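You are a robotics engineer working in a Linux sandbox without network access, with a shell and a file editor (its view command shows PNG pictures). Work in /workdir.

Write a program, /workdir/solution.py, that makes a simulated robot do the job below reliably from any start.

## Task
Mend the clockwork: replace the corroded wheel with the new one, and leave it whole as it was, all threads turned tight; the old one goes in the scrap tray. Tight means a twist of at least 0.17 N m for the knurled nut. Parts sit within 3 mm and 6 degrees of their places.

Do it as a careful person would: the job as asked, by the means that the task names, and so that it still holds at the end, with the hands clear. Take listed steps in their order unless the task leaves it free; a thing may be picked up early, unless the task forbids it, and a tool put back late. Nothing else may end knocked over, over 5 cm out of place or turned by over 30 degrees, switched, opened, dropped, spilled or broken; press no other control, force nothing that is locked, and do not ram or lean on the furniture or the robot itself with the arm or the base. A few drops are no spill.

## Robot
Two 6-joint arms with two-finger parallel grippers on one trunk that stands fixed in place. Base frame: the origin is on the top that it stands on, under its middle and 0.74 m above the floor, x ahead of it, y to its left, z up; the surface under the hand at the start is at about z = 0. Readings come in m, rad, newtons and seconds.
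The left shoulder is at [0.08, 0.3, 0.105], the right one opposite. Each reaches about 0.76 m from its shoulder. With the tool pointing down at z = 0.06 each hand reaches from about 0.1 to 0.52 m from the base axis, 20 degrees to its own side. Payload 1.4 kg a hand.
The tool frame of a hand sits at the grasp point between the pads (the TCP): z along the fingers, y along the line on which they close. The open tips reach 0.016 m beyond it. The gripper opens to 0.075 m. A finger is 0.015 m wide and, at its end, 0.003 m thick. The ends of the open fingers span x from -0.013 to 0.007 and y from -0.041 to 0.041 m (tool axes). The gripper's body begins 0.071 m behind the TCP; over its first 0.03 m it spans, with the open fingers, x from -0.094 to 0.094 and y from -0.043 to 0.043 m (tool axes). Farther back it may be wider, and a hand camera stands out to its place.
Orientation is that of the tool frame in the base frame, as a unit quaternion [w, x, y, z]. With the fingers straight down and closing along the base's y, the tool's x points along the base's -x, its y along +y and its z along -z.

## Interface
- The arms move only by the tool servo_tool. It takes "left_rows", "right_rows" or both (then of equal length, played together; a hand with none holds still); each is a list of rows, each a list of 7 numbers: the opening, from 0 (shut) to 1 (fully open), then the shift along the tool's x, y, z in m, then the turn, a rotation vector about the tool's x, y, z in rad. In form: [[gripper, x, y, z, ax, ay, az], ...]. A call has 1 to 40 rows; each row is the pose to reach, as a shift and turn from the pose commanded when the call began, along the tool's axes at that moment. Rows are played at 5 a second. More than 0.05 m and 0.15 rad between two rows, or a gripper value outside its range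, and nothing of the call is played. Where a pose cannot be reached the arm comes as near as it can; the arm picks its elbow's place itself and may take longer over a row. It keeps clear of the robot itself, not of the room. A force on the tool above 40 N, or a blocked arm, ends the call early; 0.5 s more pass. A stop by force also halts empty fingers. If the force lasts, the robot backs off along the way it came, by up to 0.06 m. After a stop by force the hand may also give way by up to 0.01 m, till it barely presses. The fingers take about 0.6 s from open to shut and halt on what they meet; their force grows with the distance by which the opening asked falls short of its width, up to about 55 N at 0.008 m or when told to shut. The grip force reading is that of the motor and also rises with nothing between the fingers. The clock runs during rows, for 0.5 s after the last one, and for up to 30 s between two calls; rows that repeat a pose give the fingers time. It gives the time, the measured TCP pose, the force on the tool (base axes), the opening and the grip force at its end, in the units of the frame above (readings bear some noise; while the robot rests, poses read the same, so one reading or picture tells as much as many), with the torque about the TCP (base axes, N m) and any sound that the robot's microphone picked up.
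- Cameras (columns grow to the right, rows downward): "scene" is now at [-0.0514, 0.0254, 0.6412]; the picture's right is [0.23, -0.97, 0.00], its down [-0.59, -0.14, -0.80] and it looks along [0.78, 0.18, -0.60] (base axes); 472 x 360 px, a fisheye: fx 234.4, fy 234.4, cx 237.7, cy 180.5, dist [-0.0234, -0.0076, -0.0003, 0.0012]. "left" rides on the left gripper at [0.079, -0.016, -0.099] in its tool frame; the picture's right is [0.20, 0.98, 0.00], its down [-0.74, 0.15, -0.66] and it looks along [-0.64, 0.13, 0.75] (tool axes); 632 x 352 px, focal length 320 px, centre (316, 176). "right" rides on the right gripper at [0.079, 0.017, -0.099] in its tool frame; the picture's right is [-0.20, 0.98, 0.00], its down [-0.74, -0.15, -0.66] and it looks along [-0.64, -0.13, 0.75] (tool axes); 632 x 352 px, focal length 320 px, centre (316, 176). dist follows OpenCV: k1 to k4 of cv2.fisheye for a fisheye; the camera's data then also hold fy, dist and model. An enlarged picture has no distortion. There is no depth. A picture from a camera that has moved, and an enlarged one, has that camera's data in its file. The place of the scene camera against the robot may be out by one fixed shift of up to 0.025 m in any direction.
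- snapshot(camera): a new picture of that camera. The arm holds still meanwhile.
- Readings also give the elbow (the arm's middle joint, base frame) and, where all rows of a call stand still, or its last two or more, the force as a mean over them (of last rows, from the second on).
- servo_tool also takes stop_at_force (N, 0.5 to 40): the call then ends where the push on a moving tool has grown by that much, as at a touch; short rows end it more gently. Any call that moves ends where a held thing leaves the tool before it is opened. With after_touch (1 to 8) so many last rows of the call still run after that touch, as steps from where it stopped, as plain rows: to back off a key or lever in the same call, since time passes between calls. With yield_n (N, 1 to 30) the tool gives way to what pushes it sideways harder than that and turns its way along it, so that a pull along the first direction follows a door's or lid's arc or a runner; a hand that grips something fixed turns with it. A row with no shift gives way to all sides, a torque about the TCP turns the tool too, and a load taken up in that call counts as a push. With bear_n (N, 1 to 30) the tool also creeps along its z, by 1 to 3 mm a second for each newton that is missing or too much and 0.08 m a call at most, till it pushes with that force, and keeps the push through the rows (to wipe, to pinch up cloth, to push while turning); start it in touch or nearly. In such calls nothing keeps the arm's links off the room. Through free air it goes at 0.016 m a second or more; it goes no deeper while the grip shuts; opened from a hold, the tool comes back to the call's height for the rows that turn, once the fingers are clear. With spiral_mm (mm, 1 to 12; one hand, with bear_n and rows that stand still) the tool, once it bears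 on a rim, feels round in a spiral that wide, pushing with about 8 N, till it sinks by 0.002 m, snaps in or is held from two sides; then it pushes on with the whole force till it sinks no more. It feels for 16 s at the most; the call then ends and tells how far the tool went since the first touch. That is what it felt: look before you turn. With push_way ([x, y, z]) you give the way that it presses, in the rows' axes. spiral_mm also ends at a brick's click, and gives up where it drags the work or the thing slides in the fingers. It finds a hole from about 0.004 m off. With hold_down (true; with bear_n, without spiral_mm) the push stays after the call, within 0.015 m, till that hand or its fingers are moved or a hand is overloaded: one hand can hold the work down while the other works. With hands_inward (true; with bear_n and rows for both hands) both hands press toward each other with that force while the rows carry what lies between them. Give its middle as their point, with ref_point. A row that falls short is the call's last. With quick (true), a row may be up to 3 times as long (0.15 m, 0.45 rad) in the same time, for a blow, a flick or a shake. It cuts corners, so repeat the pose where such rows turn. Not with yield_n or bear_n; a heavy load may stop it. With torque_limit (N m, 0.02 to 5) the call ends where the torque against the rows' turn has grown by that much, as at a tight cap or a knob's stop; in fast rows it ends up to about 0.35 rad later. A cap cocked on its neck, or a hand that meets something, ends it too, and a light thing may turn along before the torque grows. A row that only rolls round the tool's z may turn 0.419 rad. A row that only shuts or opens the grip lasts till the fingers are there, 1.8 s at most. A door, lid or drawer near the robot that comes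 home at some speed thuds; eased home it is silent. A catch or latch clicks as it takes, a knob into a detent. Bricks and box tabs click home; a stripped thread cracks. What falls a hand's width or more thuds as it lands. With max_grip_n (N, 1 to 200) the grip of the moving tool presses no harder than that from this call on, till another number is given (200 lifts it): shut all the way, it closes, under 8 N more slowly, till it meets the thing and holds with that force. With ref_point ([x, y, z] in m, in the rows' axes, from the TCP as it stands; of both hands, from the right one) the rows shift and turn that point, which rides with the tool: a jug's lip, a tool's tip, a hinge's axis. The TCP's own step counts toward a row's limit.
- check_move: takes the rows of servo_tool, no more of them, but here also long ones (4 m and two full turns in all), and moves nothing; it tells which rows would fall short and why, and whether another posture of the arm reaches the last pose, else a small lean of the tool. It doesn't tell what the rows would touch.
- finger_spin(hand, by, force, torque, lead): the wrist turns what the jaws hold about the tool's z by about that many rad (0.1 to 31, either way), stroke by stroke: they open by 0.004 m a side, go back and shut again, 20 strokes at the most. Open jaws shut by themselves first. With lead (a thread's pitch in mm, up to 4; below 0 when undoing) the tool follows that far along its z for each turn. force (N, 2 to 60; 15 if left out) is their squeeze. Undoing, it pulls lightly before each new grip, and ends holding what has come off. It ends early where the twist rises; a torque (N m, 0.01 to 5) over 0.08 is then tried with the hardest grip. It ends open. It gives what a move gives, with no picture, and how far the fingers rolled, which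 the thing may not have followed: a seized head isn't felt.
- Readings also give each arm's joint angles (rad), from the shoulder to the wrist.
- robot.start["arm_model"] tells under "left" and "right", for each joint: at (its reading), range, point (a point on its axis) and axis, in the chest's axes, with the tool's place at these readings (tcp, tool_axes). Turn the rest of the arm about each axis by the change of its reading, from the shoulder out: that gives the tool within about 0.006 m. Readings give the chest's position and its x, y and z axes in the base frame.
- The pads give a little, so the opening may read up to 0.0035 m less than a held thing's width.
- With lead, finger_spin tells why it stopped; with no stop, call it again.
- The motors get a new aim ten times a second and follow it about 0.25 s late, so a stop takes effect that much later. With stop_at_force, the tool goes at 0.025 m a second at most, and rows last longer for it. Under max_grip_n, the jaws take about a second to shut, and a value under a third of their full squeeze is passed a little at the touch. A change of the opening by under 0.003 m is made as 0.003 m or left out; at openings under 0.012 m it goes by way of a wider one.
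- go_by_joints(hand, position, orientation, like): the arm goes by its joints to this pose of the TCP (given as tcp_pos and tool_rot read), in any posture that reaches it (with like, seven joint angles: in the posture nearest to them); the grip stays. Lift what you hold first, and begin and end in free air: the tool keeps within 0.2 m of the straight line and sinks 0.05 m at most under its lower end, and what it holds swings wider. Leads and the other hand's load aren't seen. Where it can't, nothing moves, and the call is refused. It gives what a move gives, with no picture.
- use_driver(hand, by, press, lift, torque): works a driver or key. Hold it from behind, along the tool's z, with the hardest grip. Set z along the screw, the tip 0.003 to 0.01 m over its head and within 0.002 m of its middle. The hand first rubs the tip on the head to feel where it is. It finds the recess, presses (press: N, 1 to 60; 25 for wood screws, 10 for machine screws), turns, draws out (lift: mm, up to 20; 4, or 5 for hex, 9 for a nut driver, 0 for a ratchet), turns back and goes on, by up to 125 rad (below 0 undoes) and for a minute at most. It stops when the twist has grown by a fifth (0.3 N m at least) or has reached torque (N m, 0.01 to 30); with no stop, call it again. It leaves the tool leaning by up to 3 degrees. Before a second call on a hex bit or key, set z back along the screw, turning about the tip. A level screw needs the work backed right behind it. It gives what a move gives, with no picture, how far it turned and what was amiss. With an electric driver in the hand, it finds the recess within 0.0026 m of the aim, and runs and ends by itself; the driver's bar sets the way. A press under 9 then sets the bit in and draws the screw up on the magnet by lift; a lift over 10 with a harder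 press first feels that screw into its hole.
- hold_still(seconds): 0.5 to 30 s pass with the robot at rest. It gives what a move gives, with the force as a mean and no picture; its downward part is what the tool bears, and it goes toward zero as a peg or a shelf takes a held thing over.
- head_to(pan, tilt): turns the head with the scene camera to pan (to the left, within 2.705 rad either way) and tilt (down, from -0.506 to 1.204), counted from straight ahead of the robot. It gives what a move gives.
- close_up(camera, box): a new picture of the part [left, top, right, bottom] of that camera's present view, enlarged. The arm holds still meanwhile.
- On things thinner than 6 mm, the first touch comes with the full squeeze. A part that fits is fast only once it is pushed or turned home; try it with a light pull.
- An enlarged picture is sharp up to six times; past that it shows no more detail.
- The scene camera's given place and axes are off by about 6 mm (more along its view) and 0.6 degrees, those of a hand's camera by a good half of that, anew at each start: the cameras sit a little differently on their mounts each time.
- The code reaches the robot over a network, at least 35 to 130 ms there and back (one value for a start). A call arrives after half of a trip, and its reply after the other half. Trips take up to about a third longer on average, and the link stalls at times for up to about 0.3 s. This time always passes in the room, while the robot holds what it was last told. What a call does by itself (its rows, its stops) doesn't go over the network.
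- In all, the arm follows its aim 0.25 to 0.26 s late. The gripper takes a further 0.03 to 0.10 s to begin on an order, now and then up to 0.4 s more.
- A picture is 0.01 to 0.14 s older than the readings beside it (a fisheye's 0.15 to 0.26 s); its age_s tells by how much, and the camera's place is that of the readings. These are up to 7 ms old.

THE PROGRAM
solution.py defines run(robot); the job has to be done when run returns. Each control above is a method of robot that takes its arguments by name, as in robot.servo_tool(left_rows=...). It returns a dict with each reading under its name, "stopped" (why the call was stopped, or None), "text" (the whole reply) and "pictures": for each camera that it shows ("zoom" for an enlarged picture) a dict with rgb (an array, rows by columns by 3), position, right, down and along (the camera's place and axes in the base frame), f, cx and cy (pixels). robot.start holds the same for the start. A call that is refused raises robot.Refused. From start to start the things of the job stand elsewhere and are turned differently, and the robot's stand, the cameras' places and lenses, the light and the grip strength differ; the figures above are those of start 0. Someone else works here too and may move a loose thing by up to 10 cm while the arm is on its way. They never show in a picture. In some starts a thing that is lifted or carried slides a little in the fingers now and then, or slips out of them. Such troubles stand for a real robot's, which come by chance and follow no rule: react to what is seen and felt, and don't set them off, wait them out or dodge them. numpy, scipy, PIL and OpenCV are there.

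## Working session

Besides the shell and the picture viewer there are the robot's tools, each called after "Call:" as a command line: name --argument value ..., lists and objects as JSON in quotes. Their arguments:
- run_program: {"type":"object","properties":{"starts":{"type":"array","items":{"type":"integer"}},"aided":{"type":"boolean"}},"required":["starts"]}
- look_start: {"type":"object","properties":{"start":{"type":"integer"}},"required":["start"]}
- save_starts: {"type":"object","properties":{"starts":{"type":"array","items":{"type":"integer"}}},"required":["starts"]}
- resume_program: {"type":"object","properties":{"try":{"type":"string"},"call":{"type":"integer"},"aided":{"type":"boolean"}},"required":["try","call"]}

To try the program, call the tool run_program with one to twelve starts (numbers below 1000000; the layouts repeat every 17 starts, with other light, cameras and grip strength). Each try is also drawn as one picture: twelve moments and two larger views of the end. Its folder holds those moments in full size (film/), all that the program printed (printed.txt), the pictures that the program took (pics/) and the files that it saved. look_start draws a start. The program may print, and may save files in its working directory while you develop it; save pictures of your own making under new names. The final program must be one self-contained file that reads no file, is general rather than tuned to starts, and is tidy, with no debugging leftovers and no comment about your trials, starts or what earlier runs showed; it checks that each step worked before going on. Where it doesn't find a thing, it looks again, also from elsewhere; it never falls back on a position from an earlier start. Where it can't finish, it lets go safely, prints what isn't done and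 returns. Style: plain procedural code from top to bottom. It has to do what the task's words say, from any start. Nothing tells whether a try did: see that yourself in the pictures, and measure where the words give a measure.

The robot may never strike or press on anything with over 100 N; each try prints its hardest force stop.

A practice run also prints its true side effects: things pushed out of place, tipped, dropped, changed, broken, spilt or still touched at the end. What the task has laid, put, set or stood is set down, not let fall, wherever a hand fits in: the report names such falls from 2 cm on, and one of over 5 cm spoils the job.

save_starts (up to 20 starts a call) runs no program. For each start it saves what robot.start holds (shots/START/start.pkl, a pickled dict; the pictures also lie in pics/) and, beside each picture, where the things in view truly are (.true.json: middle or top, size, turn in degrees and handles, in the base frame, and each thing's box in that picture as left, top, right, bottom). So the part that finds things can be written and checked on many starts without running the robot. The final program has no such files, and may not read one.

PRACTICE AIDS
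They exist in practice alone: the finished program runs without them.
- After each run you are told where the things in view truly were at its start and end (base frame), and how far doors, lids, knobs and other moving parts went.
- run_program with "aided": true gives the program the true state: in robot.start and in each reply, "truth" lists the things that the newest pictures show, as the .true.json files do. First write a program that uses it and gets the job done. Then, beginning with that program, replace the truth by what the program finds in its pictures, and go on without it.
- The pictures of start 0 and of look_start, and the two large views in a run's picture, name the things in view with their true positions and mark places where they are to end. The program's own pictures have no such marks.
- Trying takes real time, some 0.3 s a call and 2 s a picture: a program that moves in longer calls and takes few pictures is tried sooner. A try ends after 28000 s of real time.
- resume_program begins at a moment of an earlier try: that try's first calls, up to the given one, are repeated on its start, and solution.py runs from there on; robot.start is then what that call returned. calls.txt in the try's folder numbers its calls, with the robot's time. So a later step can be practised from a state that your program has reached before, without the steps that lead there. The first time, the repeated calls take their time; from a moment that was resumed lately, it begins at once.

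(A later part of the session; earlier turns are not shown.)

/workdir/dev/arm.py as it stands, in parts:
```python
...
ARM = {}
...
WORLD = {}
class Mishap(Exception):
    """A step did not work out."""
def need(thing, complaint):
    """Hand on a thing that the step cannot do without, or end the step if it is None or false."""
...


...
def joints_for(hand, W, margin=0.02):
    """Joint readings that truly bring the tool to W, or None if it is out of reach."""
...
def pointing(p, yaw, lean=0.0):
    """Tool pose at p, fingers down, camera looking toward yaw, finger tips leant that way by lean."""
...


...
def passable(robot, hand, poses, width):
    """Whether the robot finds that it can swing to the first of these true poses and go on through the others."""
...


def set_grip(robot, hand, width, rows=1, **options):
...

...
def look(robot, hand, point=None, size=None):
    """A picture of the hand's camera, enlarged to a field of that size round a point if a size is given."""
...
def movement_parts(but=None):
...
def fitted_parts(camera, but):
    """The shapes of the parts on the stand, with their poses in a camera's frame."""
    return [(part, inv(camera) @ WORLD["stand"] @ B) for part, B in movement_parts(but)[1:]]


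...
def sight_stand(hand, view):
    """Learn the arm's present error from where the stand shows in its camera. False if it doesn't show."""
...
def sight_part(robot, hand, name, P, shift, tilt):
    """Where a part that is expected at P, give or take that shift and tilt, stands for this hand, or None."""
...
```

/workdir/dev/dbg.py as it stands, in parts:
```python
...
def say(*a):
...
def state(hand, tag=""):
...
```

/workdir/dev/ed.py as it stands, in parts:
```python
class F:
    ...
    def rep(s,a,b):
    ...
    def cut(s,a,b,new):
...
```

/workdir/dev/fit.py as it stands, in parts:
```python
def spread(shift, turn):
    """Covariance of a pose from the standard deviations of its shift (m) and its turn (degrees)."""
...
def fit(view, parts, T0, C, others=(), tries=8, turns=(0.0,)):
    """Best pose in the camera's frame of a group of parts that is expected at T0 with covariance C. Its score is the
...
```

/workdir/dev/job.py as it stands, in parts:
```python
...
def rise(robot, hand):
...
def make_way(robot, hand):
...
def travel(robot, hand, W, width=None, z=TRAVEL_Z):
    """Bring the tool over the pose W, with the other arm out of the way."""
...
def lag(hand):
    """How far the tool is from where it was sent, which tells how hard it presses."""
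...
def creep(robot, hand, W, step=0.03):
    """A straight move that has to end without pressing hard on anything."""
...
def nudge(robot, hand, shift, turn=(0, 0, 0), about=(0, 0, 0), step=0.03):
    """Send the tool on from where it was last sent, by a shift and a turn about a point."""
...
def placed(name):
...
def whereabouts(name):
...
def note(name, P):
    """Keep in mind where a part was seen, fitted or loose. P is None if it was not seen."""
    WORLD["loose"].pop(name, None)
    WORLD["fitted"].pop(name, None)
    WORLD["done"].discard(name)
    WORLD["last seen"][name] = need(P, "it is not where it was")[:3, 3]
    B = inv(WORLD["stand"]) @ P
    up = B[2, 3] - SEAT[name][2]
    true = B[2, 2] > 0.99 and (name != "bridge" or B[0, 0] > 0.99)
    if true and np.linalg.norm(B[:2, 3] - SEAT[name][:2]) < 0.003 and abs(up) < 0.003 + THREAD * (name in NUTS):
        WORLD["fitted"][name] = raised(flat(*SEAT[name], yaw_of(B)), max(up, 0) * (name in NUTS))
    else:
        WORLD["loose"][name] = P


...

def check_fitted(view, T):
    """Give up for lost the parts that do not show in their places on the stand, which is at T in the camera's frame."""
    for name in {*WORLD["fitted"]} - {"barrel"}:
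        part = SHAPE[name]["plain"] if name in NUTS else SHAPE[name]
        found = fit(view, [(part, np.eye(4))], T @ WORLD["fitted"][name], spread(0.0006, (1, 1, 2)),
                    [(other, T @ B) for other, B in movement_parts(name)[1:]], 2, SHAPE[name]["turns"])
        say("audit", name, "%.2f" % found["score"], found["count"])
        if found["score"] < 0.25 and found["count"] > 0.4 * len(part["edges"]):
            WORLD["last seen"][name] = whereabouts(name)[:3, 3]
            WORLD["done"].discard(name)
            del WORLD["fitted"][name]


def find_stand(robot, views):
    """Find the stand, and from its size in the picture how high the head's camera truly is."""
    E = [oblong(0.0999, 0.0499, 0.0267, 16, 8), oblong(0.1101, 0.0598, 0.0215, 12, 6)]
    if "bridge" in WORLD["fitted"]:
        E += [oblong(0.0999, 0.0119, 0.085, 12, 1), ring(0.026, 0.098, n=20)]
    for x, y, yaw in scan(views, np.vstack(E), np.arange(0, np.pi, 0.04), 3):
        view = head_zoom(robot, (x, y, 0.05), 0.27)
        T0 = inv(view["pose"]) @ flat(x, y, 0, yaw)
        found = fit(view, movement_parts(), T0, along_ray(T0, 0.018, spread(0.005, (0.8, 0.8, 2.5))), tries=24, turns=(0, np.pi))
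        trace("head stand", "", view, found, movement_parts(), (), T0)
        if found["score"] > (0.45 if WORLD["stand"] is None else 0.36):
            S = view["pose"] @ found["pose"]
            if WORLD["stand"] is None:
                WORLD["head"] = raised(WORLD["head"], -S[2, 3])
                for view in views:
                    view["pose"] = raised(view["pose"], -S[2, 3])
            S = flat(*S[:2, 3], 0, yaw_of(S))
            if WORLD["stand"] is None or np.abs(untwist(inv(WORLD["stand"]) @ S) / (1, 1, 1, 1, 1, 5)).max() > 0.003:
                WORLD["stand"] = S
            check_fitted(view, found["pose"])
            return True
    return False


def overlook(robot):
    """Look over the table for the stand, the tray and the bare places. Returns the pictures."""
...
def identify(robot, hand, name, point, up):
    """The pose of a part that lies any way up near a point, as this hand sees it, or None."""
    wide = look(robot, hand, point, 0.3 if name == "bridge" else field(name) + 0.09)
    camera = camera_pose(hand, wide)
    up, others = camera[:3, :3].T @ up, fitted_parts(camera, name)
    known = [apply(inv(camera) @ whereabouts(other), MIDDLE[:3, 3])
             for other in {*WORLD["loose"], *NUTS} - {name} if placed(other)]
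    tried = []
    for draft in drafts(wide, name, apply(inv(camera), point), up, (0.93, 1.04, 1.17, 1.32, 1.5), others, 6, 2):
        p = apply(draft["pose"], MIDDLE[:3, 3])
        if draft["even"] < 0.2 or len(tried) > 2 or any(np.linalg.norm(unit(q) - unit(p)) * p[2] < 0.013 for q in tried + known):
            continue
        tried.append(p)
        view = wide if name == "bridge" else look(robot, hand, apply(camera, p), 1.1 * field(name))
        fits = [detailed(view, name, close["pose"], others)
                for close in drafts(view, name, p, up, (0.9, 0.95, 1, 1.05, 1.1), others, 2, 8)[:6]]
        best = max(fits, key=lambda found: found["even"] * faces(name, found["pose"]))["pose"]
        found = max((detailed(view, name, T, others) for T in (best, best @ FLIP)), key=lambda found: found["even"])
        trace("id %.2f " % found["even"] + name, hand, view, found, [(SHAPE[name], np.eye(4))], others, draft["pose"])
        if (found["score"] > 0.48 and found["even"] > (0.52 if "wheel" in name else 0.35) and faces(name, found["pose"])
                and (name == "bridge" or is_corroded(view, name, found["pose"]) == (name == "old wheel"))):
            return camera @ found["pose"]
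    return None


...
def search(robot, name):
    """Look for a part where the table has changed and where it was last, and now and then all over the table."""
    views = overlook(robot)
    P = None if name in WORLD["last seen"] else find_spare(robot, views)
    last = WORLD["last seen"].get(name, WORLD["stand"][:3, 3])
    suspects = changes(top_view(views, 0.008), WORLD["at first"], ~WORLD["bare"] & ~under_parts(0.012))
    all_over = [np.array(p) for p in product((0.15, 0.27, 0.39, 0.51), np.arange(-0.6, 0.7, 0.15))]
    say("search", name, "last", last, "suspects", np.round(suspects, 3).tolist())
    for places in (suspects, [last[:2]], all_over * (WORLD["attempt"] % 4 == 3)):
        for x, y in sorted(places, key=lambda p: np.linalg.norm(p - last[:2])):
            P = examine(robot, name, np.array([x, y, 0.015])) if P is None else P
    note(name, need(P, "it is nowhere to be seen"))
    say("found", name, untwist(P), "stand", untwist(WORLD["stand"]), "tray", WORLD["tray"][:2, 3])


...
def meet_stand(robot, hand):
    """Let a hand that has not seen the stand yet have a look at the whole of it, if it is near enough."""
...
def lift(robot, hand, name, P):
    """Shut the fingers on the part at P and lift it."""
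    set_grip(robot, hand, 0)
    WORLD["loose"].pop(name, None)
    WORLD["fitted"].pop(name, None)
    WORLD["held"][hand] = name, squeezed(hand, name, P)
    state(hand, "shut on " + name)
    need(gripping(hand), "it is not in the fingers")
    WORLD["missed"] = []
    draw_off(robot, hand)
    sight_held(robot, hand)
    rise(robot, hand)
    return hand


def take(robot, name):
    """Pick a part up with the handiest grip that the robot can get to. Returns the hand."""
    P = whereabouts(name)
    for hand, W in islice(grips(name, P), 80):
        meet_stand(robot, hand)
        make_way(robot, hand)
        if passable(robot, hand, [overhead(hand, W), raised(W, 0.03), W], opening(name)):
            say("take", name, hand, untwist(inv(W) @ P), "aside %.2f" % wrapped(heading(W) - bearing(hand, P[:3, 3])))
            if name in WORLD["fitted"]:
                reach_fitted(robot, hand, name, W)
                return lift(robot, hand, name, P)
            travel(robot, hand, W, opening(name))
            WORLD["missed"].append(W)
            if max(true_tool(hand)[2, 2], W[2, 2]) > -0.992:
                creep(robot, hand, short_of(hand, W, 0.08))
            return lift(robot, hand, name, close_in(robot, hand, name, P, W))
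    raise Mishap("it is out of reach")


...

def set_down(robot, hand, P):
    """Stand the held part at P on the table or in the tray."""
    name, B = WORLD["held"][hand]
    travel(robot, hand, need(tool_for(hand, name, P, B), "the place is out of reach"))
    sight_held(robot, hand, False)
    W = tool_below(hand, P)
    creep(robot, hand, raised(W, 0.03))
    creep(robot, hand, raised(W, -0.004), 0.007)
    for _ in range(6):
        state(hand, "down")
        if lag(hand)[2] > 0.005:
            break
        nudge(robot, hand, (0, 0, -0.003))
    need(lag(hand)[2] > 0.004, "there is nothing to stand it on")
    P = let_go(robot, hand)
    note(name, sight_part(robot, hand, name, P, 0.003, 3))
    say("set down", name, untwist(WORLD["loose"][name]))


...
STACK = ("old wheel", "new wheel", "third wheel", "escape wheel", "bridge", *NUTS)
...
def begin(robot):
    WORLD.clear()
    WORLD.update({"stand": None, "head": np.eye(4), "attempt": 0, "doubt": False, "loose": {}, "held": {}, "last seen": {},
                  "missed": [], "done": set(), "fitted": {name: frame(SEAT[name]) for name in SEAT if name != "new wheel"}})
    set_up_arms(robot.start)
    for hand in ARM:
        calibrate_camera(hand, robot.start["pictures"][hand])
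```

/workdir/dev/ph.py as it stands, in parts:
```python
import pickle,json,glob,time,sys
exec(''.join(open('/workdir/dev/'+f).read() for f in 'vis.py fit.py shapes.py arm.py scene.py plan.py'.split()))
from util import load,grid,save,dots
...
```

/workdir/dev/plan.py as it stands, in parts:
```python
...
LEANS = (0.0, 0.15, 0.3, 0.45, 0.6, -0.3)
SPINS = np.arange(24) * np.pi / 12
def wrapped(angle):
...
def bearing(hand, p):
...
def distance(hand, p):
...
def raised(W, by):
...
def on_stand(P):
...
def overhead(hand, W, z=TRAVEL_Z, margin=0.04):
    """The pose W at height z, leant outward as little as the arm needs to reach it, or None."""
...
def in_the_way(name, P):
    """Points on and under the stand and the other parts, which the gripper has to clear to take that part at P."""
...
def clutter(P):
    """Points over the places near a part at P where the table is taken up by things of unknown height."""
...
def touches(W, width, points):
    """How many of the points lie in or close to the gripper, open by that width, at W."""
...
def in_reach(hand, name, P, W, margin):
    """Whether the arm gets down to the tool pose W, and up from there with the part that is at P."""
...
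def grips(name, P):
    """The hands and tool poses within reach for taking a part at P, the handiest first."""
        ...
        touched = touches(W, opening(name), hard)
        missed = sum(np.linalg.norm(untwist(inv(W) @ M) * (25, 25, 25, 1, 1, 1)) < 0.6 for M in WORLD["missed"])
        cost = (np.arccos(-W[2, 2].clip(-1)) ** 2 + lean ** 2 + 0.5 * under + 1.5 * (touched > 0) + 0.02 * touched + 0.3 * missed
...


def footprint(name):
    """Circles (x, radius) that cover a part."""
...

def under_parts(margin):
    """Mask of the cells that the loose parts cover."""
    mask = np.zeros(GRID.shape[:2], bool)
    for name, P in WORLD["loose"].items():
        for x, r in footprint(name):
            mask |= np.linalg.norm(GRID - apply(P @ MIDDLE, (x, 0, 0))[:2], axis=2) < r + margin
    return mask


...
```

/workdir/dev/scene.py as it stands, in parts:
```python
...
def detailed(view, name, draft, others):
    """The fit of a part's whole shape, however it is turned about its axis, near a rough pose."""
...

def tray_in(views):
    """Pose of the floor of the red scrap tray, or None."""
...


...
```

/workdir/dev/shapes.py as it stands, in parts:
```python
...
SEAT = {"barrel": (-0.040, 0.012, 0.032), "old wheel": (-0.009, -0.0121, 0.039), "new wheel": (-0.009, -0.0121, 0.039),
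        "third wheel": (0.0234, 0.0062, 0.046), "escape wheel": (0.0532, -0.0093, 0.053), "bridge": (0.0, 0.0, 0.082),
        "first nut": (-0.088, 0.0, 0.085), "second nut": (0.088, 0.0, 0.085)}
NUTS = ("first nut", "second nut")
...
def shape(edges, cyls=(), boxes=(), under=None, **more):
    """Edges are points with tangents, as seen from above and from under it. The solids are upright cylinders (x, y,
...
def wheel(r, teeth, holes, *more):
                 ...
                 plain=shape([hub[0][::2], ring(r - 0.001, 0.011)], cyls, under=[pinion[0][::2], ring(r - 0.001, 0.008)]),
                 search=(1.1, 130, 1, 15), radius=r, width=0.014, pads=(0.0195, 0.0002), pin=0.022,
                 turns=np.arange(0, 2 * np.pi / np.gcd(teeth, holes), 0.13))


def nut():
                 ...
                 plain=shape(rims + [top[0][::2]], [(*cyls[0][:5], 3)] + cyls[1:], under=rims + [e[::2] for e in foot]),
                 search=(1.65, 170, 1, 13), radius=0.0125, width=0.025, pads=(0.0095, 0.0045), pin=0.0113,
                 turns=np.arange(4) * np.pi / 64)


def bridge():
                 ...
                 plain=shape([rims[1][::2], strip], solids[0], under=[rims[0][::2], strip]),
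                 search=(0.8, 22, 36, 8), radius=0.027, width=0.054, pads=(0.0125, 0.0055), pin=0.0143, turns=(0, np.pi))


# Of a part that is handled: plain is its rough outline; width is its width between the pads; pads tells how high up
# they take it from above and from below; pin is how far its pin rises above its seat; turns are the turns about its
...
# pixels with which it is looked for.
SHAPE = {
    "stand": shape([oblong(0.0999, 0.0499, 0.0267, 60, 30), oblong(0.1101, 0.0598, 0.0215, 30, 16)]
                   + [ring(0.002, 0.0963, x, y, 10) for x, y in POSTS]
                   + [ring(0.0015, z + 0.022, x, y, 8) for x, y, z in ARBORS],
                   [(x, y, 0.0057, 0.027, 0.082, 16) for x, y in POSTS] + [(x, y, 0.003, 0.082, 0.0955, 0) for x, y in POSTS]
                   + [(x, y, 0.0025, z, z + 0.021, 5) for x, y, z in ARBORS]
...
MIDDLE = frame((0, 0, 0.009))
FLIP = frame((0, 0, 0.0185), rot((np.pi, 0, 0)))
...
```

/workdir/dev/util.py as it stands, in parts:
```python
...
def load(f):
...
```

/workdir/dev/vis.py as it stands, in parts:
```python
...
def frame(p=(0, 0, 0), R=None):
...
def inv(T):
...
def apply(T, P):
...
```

```bash
cd /workdir/dev && sed -n '/^def surface/,/^def /p' vis.py | head -24; sed -n 1,8p scene.py; python - <<'E'
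from ed import F
s=F('shapes.py')
s.rep("""                 search=(1.1, 130, 1, 15), radius=r,""","""                 marks=shape(hub, [(*c[:5], 0) for c in cyls], under=pinion),
                 search=(1.1, 130, 1, 15), radius=r,""")
s.rep("""                 search=(1.65, 170, 1, 13), radius=0.0125,""","""                 marks=shape(top[:1], cyls, under=foot),
                 search=(1.65, 170, 1, 13), radius=0.0125,""")
s.rep("""                 search=(0.8, 22, 36, 8), radius=0.027,""","""                 marks=shape(face, *solids, under=back),
                 search=(0.8, 22, 36, 8), radius=0.027,""")
s.cut("# Of a part that is handled:","SHAPE = {","""# Of a part that is handled: plain is its rough outline; marks are the edges that tell its top from its underside; width
# is its width between the pads; pads tells how high up they take it from above and from below; pin is how far its pin
# rises above its seat; turns are the turns about its axis that are tried in a fit; search is the greatest tilt, the
# numbers of tilts and of spins, and the radius in pixels with which it is looked for.
""")
c=F('scene.py')
c.rep('''def tray_in(views):''','''def either_way_up(view, name, draft, others):
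    """The detailed fit of a part near a rough pose or turned over from it, whichever the picture bears out better."""
    fits = [detailed(view, name, T, others) for T in (draft, draft @ FLIP)]
    marks = [fit(view, [(SHAPE[name]["marks"], np.eye(4))], found["pose"], spread(0.0002, 0.3), others, 1) for found in fits]
    return fits[np.argmax([found["even"] + 0.5 * mark["score"] for found, mark in zip(fits, marks)])]


def tray_in(views):''')
j=F('job.py')
j.rep('''found = max((detailed(view, name, T, others) for T in (best, best @ FLIP)), key=lambda found: found["even"])''','''found = either_way_up(view, name, best, others)''')
# audit
j.cut('def check_fitted(view, T):','def find_stand','''def check_fitted(view, T):
    """Count as missing the parts that ought to show on the stand, which is at T in the camera's frame, and do not."""
    WORLD["fitted"].update(WORLD["missing"])
    WORLD["missing"] = {}
    camera = WORLD["stand"] @ inv(T)
    loose = [(SHAPE[name], inv(camera) @ P) for name, P in WORLD["loose"].items()]
    for name in [name for name in STACK[::-1] if name in WORLD["fitted"]]:
        part = SHAPE[name]["plain"] if name in NUTS else SHAPE[name]
        found = fit(view, [(part, np.eye(4))], T @ WORLD["fitted"][name], spread(0.0006, (1, 1, 2)),
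                    fitted_parts(camera, name) + loose, 2, SHAPE[name]["turns"])
        say("audit", name, "%.2f" % found["score"], found["count"])
        if found["score"] < 0.25 and found["count"] > 0.4 * len(part["edges"]):
            WORLD["last seen"][name] = whereabouts(name)[:3, 3]
            WORLD["done"].discard(name)
            WORLD["missing"][name] = WORLD["fitted"].pop(name)


''')
j.rep('''    WORLD["loose"].pop(name, None)
    WORLD["fitted"].pop(name, None)
    WORLD["done"].discard(name)
    WORLD["last seen"][name] = need''','''    for record in ("loose", "fitted", "missing"):
        WORLD[record].pop(name, None)
    WORLD["done"].discard(name)
    WORLD["last seen"][name] = need''')
j.rep('''    views = overlook(robot)
    P = None if name''','''    views = overlook(robot)
    if placed(name):
        return
    P = None if name''')
j.rep('''    WORLD["missed"] = []
    draw_off''','''    WORLD["missed"].pop(name, None)
    draw_off''')
j.rep('''WORLD["missed"].append(W)''','''WORLD["missed"].setdefault(name, []).append(W)''')
j.cut('    WORLD.update({"stand": None,','    set_up_arms','''    WORLD.update({"stand": None, "head": np.eye(4), "attempt": 0, "doubt": False, "done": set(),
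                  "fitted": {name: frame(SEAT[name]) for name in SEAT if name != "new wheel"},
                  "loose": {}, "held": {}, "missing": {}, "last seen": {}, "missed": {}})
''')
j.rep('''    creep(robot, hand, raised(W, 0.03))
    creep(robot, hand, raised(W, -0.004), 0.007)
    for _ in range(6):
        state(hand, "down")
        if lag(hand)[2] > 0.005:
            break
        nudge(robot, hand, (0, 0, -0.003))
    need(lag(hand)[2] > 0.004, "there is nothing to stand it on")
    P = let_go''','''    touch_down(robot, hand, W)
    P = let_go''')
j.rep('''def set_down(robot, hand, P):''','''def touch_down(robot, hand, W):
    """Come down on the pose W till the tool bears lightly on something."""
    creep(robot, hand, raised(W, 0.03))
    creep(robot, hand, raised(W, -0.004), 0.007)
    for _ in range(6):
        state(hand, "down")
        if lag(hand)[2] > 0.005:
            break
        nudge(robot, hand, (0, 0, -0.003))
    need(lag(hand)[2] > 0.004, "there is nothing under the hand")


def drag_clear(robot, name):
    """Drag a part that the fingers do not get round into the open, under their shut tips."""
    P, step = WORLD["loose"][name], way_out(name)
    del WORLD["missed"][name]
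    for hand, W in islice(fingertips(name, step), 40):
        meet_stand(robot, hand)
        make_way(robot, hand)
        if passable(robot, hand, [overhead(hand, W), W, frame(step) @ W], 0.0):
            travel(robot, hand, W, 0.075)
            sight_stand(hand, look(robot, hand))
            seen = sight_part(robot, hand, name, P, 0.006, 4)
            del WORLD["loose"][name]
            set_grip(robot, hand, 0)
            say("drag", name, hand, step, W[:3, 3])
            touch_down(robot, hand, W if seen is None else frame((seen - P)[:3, 3]) @ W)
            nudge(robot, hand, step, step=0.005)
            state(hand, "dragged")
            rise(robot, hand)
            set_grip(robot, hand, 0.075)
            return
    raise Mishap("it is out of reach")


def set_down(robot, hand, P):''')
j.rep('''    for name, P in WORLD["loose"].items():
        if on_stand(P):
''','''    for name, P in WORLD["loose"].items():
        if len(WORLD["missed"].get(name, ())) > 1:
            return drag_clear, name
        if on_stand(P):
''')
p=F('plan.py')
p.rep('for M in WORLD["missed"])','for M in WORLD["missed"].get(name, ()))')
p.rep('''def under_parts(margin):''','''def way_out(name):
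    """The level step that takes a loose part farthest from what hems it in."""
    P = WORLD["loose"][name]
    points = np.vstack([in_the_way(name, P), clutter(P), (1, 1, 0)])[:, :2]
    circles = [(apply(P @ MIDDLE, (x, 0, 0)), r) for x, r in footprint(name)]
    steps = 0.035 * np.c_[np.cos(SPINS), np.sin(SPINS), 0 * SPINS]
    merit = 0.004 * WORLD["attempt"] * np.random.default_rng(WORLD["attempt"]).random(len(steps))
    for k, t in product(range(len(steps)), (0.15, 0.3, 0.6, 1.0)):
        gaps = [np.linalg.norm(points - (middle + t * steps[k])[:2], axis=1).min() - r for middle, r in circles]
        merit[k] += min(*gaps, 0.025) - 0.02 * abs(P[0, 3] + steps[k, 0] - 0.27)
    return steps[merit.argmax()]


def fingertips(name, step):
    """The hands and tool poses within reach that put shut fingers on top of a loose part to drag it, the best first."""
    P = WORLD["loose"][name]
    own, points, options = apply(P, SHAPE[name]["surface"]), in_the_way(name, P), []
    own = own[np.linalg.norm(own - P[:3, 3], axis=1) < 0.04]
    top = own[own[:, 2] > own[:, 2].max() - 0.0015].mean(0)
    for hand, lean, way in product(ARM, LEANS, SPINS):
        W = pointing(top, way, lean) @ frame((0.002, 0, -0.016))
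        touched = sum(touches(frame(t * step) @ W, 0.0, points) for t in (0, 0.5, 1))
        options.append((0.05 * touched + lean ** 2 + 0.06 * wrapped(way - bearing(hand, top)) ** 2 + distance(hand, top), hand, W))
    options.sort(key=lambda option: option[0])
    return ((hand, W) for _, hand, W in options
            if in_reach(hand, name, P, W, 0.07) and joints_for(hand, frame(step) @ W, 0.07) is not None)


def under_parts(margin):''')
a=F('arm.py')
a.rep('''    """The shapes of the parts on the stand, with their poses in a camera's frame."""
    return [(part, inv(camera) @ WORLD["stand"] @ B) for part, B in movement_parts(but)[1:]]''','''    """The shapes of the stand and the parts on it, with their poses in a camera's frame."""
    return [(part, inv(camera) @ WORLD["stand"] @ B) for part, B in movement_parts(but)]''')
E
cat > t_drag.py <<'E'
from ph import *
for run,name in (('031_start134','first nut'),('031_start135','escape wheel'),('031_start143','first nut'),('028_start106','bridge'),('029_start114','second nut')):
    cks=sorted(glob.glob(f'../runs/{run}/ck_*_p*{name.split()[0]}.pkl'),key=lambda f:int(f.split('ck_')[1].split('_')[0]))
    print([c.split('ck_')[1] for c in cks][:14])
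    for ck in cks[-3:-2]:
        a,w=pickle.load(open(ck,'rb')); ARM.update(a); WORLD.update(w); WORLD['attempt']=0
        t=time.time(); st=way_out(name); hand,W=next(fingertips(name,st)); S=inv(WORLD['stand'])
        print(ck[8:],'part',apply(S@WORLD['loose'][name],MIDDLE[:3,3]),'step',S[:3,:3]@st,hand,'tcp',apply(S,W[:3,3]),W[2,2],touches(W,0,in_the_way(name,WORLD['loose'][name])),'%.1fs'%(time.time()-t))
E
python t_drag.py
```

```text
def surface(cyls, boxes):
    """Points on these solids."""
    rings = [ring(k * r, z, x, y, int(6 + 800 * k * r)) for x, y, r, z0, z1, _ in cyls for k in (1, 0.6)
             for z in np.linspace(z0, z1, int(2 + (z1 - z0) / 0.015))]
    rims = [oblong(hx, hy, z, 30, 4) for hx, hy, *heights in boxes for z in heights]
    return np.vstack([np.zeros((0, 6))] + rings + rims)[:, :3]


def outline(shape, eye):


# ---------------------------------------------------------------- finding things in a picture

CELL, PAD = 0.0016, 90
GRID = np.stack(np.meshgrid(np.arange(0.02, 0.57, CELL), np.arange(-0.54, 0.66, CELL), indexing="ij"), -1)


['117_park_first.pkl', '129_park_first.pkl', '153_park_first.pkl', '164_park_first.pkl', '181_park_first.pkl', '195_park_first.pkl', '207_park_first.pkl', '222_park_first.pkl', '236_park_first.pkl', '251_park_first.pkl', '261_park_first.pkl', '334_park_first.pkl']
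031_start134/ck_251_park_first.pkl part [-0.0818  0.0216  0.0383] step [-0.0273  0.0219  0.    ] left tcp [-0.0762  0.0196  0.0653] -0.9553364891256061 1 0.2s
['455_park_escape.pkl', '465_park_escape.pkl', '475_park_escape.pkl', '485_park_escape.pkl', '495_park_escape.pkl', '505_park_escape.pkl', '514_park_escape.pkl', '525_park_escape.pkl', '536_park_escape.pkl', '547_park_escape.pkl', '558_park_escape.pkl', '569_park_escape.pkl']
031_start135/ck_547_park_escape.pkl part [0.0734 0.0018 0.0468] step [-0.0056  0.0345  0.    ] right tcp [ 0.0821 -0.0022  0.0804] -1.0 77 0.2s
['518_put_ba', '693_park_first.pkl', '771_park_first.pkl', '781_park_first.pkl', '804_park_first.pkl', '895_park_first.pkl', '905_park_first.pkl', '916_park_first.pkl', '934_park_first.pkl', '944_park_first.pkl', '962_park_first.pkl', '972_park_first.pkl', '983_park_first.pkl']
031_start143/ck_962_park_first.pkl part [-0.0886  0.0188  0.0353] step [-0.0103  0.0335  0.    ] left tcp [-0.0887  0.0216  0.0548] -0.9553364891256061 1 0.2s
['478_put_ba', '524_put_ba', '533_put_ba', '543_put_ba', '553_put_ba', '563_put_ba', '573_put_ba', '583_put_ba', '593_put_ba', '603_put_ba', '613_put_ba', '623_put_ba']
028_start106/ck_603_put_back_bridge.pkl part [-0.0177 -0.0953  0.0134] step [-0.0338  0.0089  0.    ] left tcp [-0.0077 -0.1153  0.0439] -1.0 0 0.3s
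['473_put_ba', '484_put_ba', '494_put_ba', '504_put_ba']
029_start114/ck_484_put_back_second.pkl part [0.2137 0.0266 0.0077] step [-0.0321  0.0139  0.    ] right tcp [0.2139 0.0246 0.0273] -1.0 0 0.1s
```

```bash
cd /workdir/dev; ls; wc -l vis.py fit.py shapes.py arm.py scene.py plan.py job.py full.py; cat mk; cat mkf; cat e16.py; ls /workdir/runs | tail -30
```

```text
T005.pkl
arm.py
ba0.py
ba1.py
ba2.py
ba3.py
base.py
dbg.py
e1.py
e10.py
e11.py
e12.py
e13.py
e14.py
e15.py
e16.py
e17.py
e2.py
e3.py
e4.py
e5.py
e6.py
e7.py
e8.py
e9.py
ed.py
err.py
err2.py
fing.py
fit.py
full.py
inj.py
job.py
kin.py
lg.py
mk
mkf
mont.py
ph.py
plan.py
scene.py
shapes.py
t_aud.py
t_d.py
t_diff.py
t_drag.py
t_false.py
t_flip.py
t_hand.py
t_nut.py
t_nut2.py
t_nut3.py
t_nut4.py
t_nut5.py
t_one.py
t_plan.py
t_reach.py
t_scene.py
t_set.py
t_spot.py
t_top.py
t_under.py
t_z.py
util.py
vis.py
  197 vis.py
   78 fit.py
  106 shapes.py
  326 arm.py
  146 scene.py
  360 plan.py
  779 job.py
   21 full.py
 2013 total
#!/bin/sh
cd /workdir/dev; cat vis.py fit.py shapes.py arm.py scene.py plan.py job.py dbg.py $1 > ../solution.py; python3 -m py_compile ../solution.py
#!/usr/bin/env python3
import re, py_compile
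src = ''.join(open('/workdir/dev/' + f).read() for f in 'vis.py fit.py shapes.py arm.py scene.py plan.py job.py full.py'.split())
src = src.replace('def main(robot, fresh=True):\n    if fresh:\n        begin(robot)\n', 'def run(robot):\n    begin(robot)\n')
src = ''.join(l for l in src.splitlines(True) if not re.match(r'\s+(say|state|trace|checkpoint)\(', l))
open('/workdir/solution.py', 'w').write(src)
py_compile.compile('/workdir/solution.py', doraise=True)
import ast, builtins
tree = ast.parse(src)
defined = {n.name for n in ast.walk(tree) if isinstance(n, (ast.FunctionDef, ast.ClassDef))}
loads = [n.id for n in ast.walk(tree) if isinstance(n, ast.Name) and isinstance(n.ctx, ast.Load)]
stores = {n.id for n in ast.walk(tree) if isinstance(n, ast.Name) and isinstance(n.ctx, ast.Store)} | {a.arg for a in ast.walk(tree) if isinstance(a, ast.arg)}
print('unused functions', defined - set(loads) - {'run'})
print('unknown names', set(loads) - defined - stores - set(dir(builtins)) - {'np', 'cv2', 'Rotation', 'Counter', 'islice', 'product', 'mishap'})
for f in ast.walk(tree):
    if isinstance(f, ast.FunctionDef):
        st = {n.id for n in ast.walk(f) if isinstance(n, ast.Name) and isinstance(n.ctx, ast.Store)} | {a.arg for a in f.args.args}
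        ld = {n.id for n in ast.walk(f) if isinstance(n, ast.Name) and isinstance(n.ctx, ast.Load)}
        if st - ld - {'_'}: print('unused in', f.name, st - ld - {'_'})
top = {t.id for n in tree.body if isinstance(n, ast.Assign) for t in ast.walk(n) if isinstance(t, ast.Name) and isinstance(t.ctx, ast.Store)}
print('unused constants', top - set(loads), 'lines', src.count('\n'), 'longest', max(map(len, src.splitlines())))

_main = main


def main(robot):
    restore('/workdir/runs/028_start106/ck_524_put_back_bridge.pkl'); WORLD["missed"] = []
    _main(robot, False)
029_start114
029_start115
029_start116
029_start117
029_start118
029_start119
029_start120
029_start121
030_start122
030_start123
030_start124
030_start125
030_start126
030_start127
030_start128
030_start129
030_start130
030_start131
030_start132
030_start133
031_start134
031_start135
031_start136
031_start137
031_start138
031_start139
031_start140
031_start141
031_start142
031_start143
```

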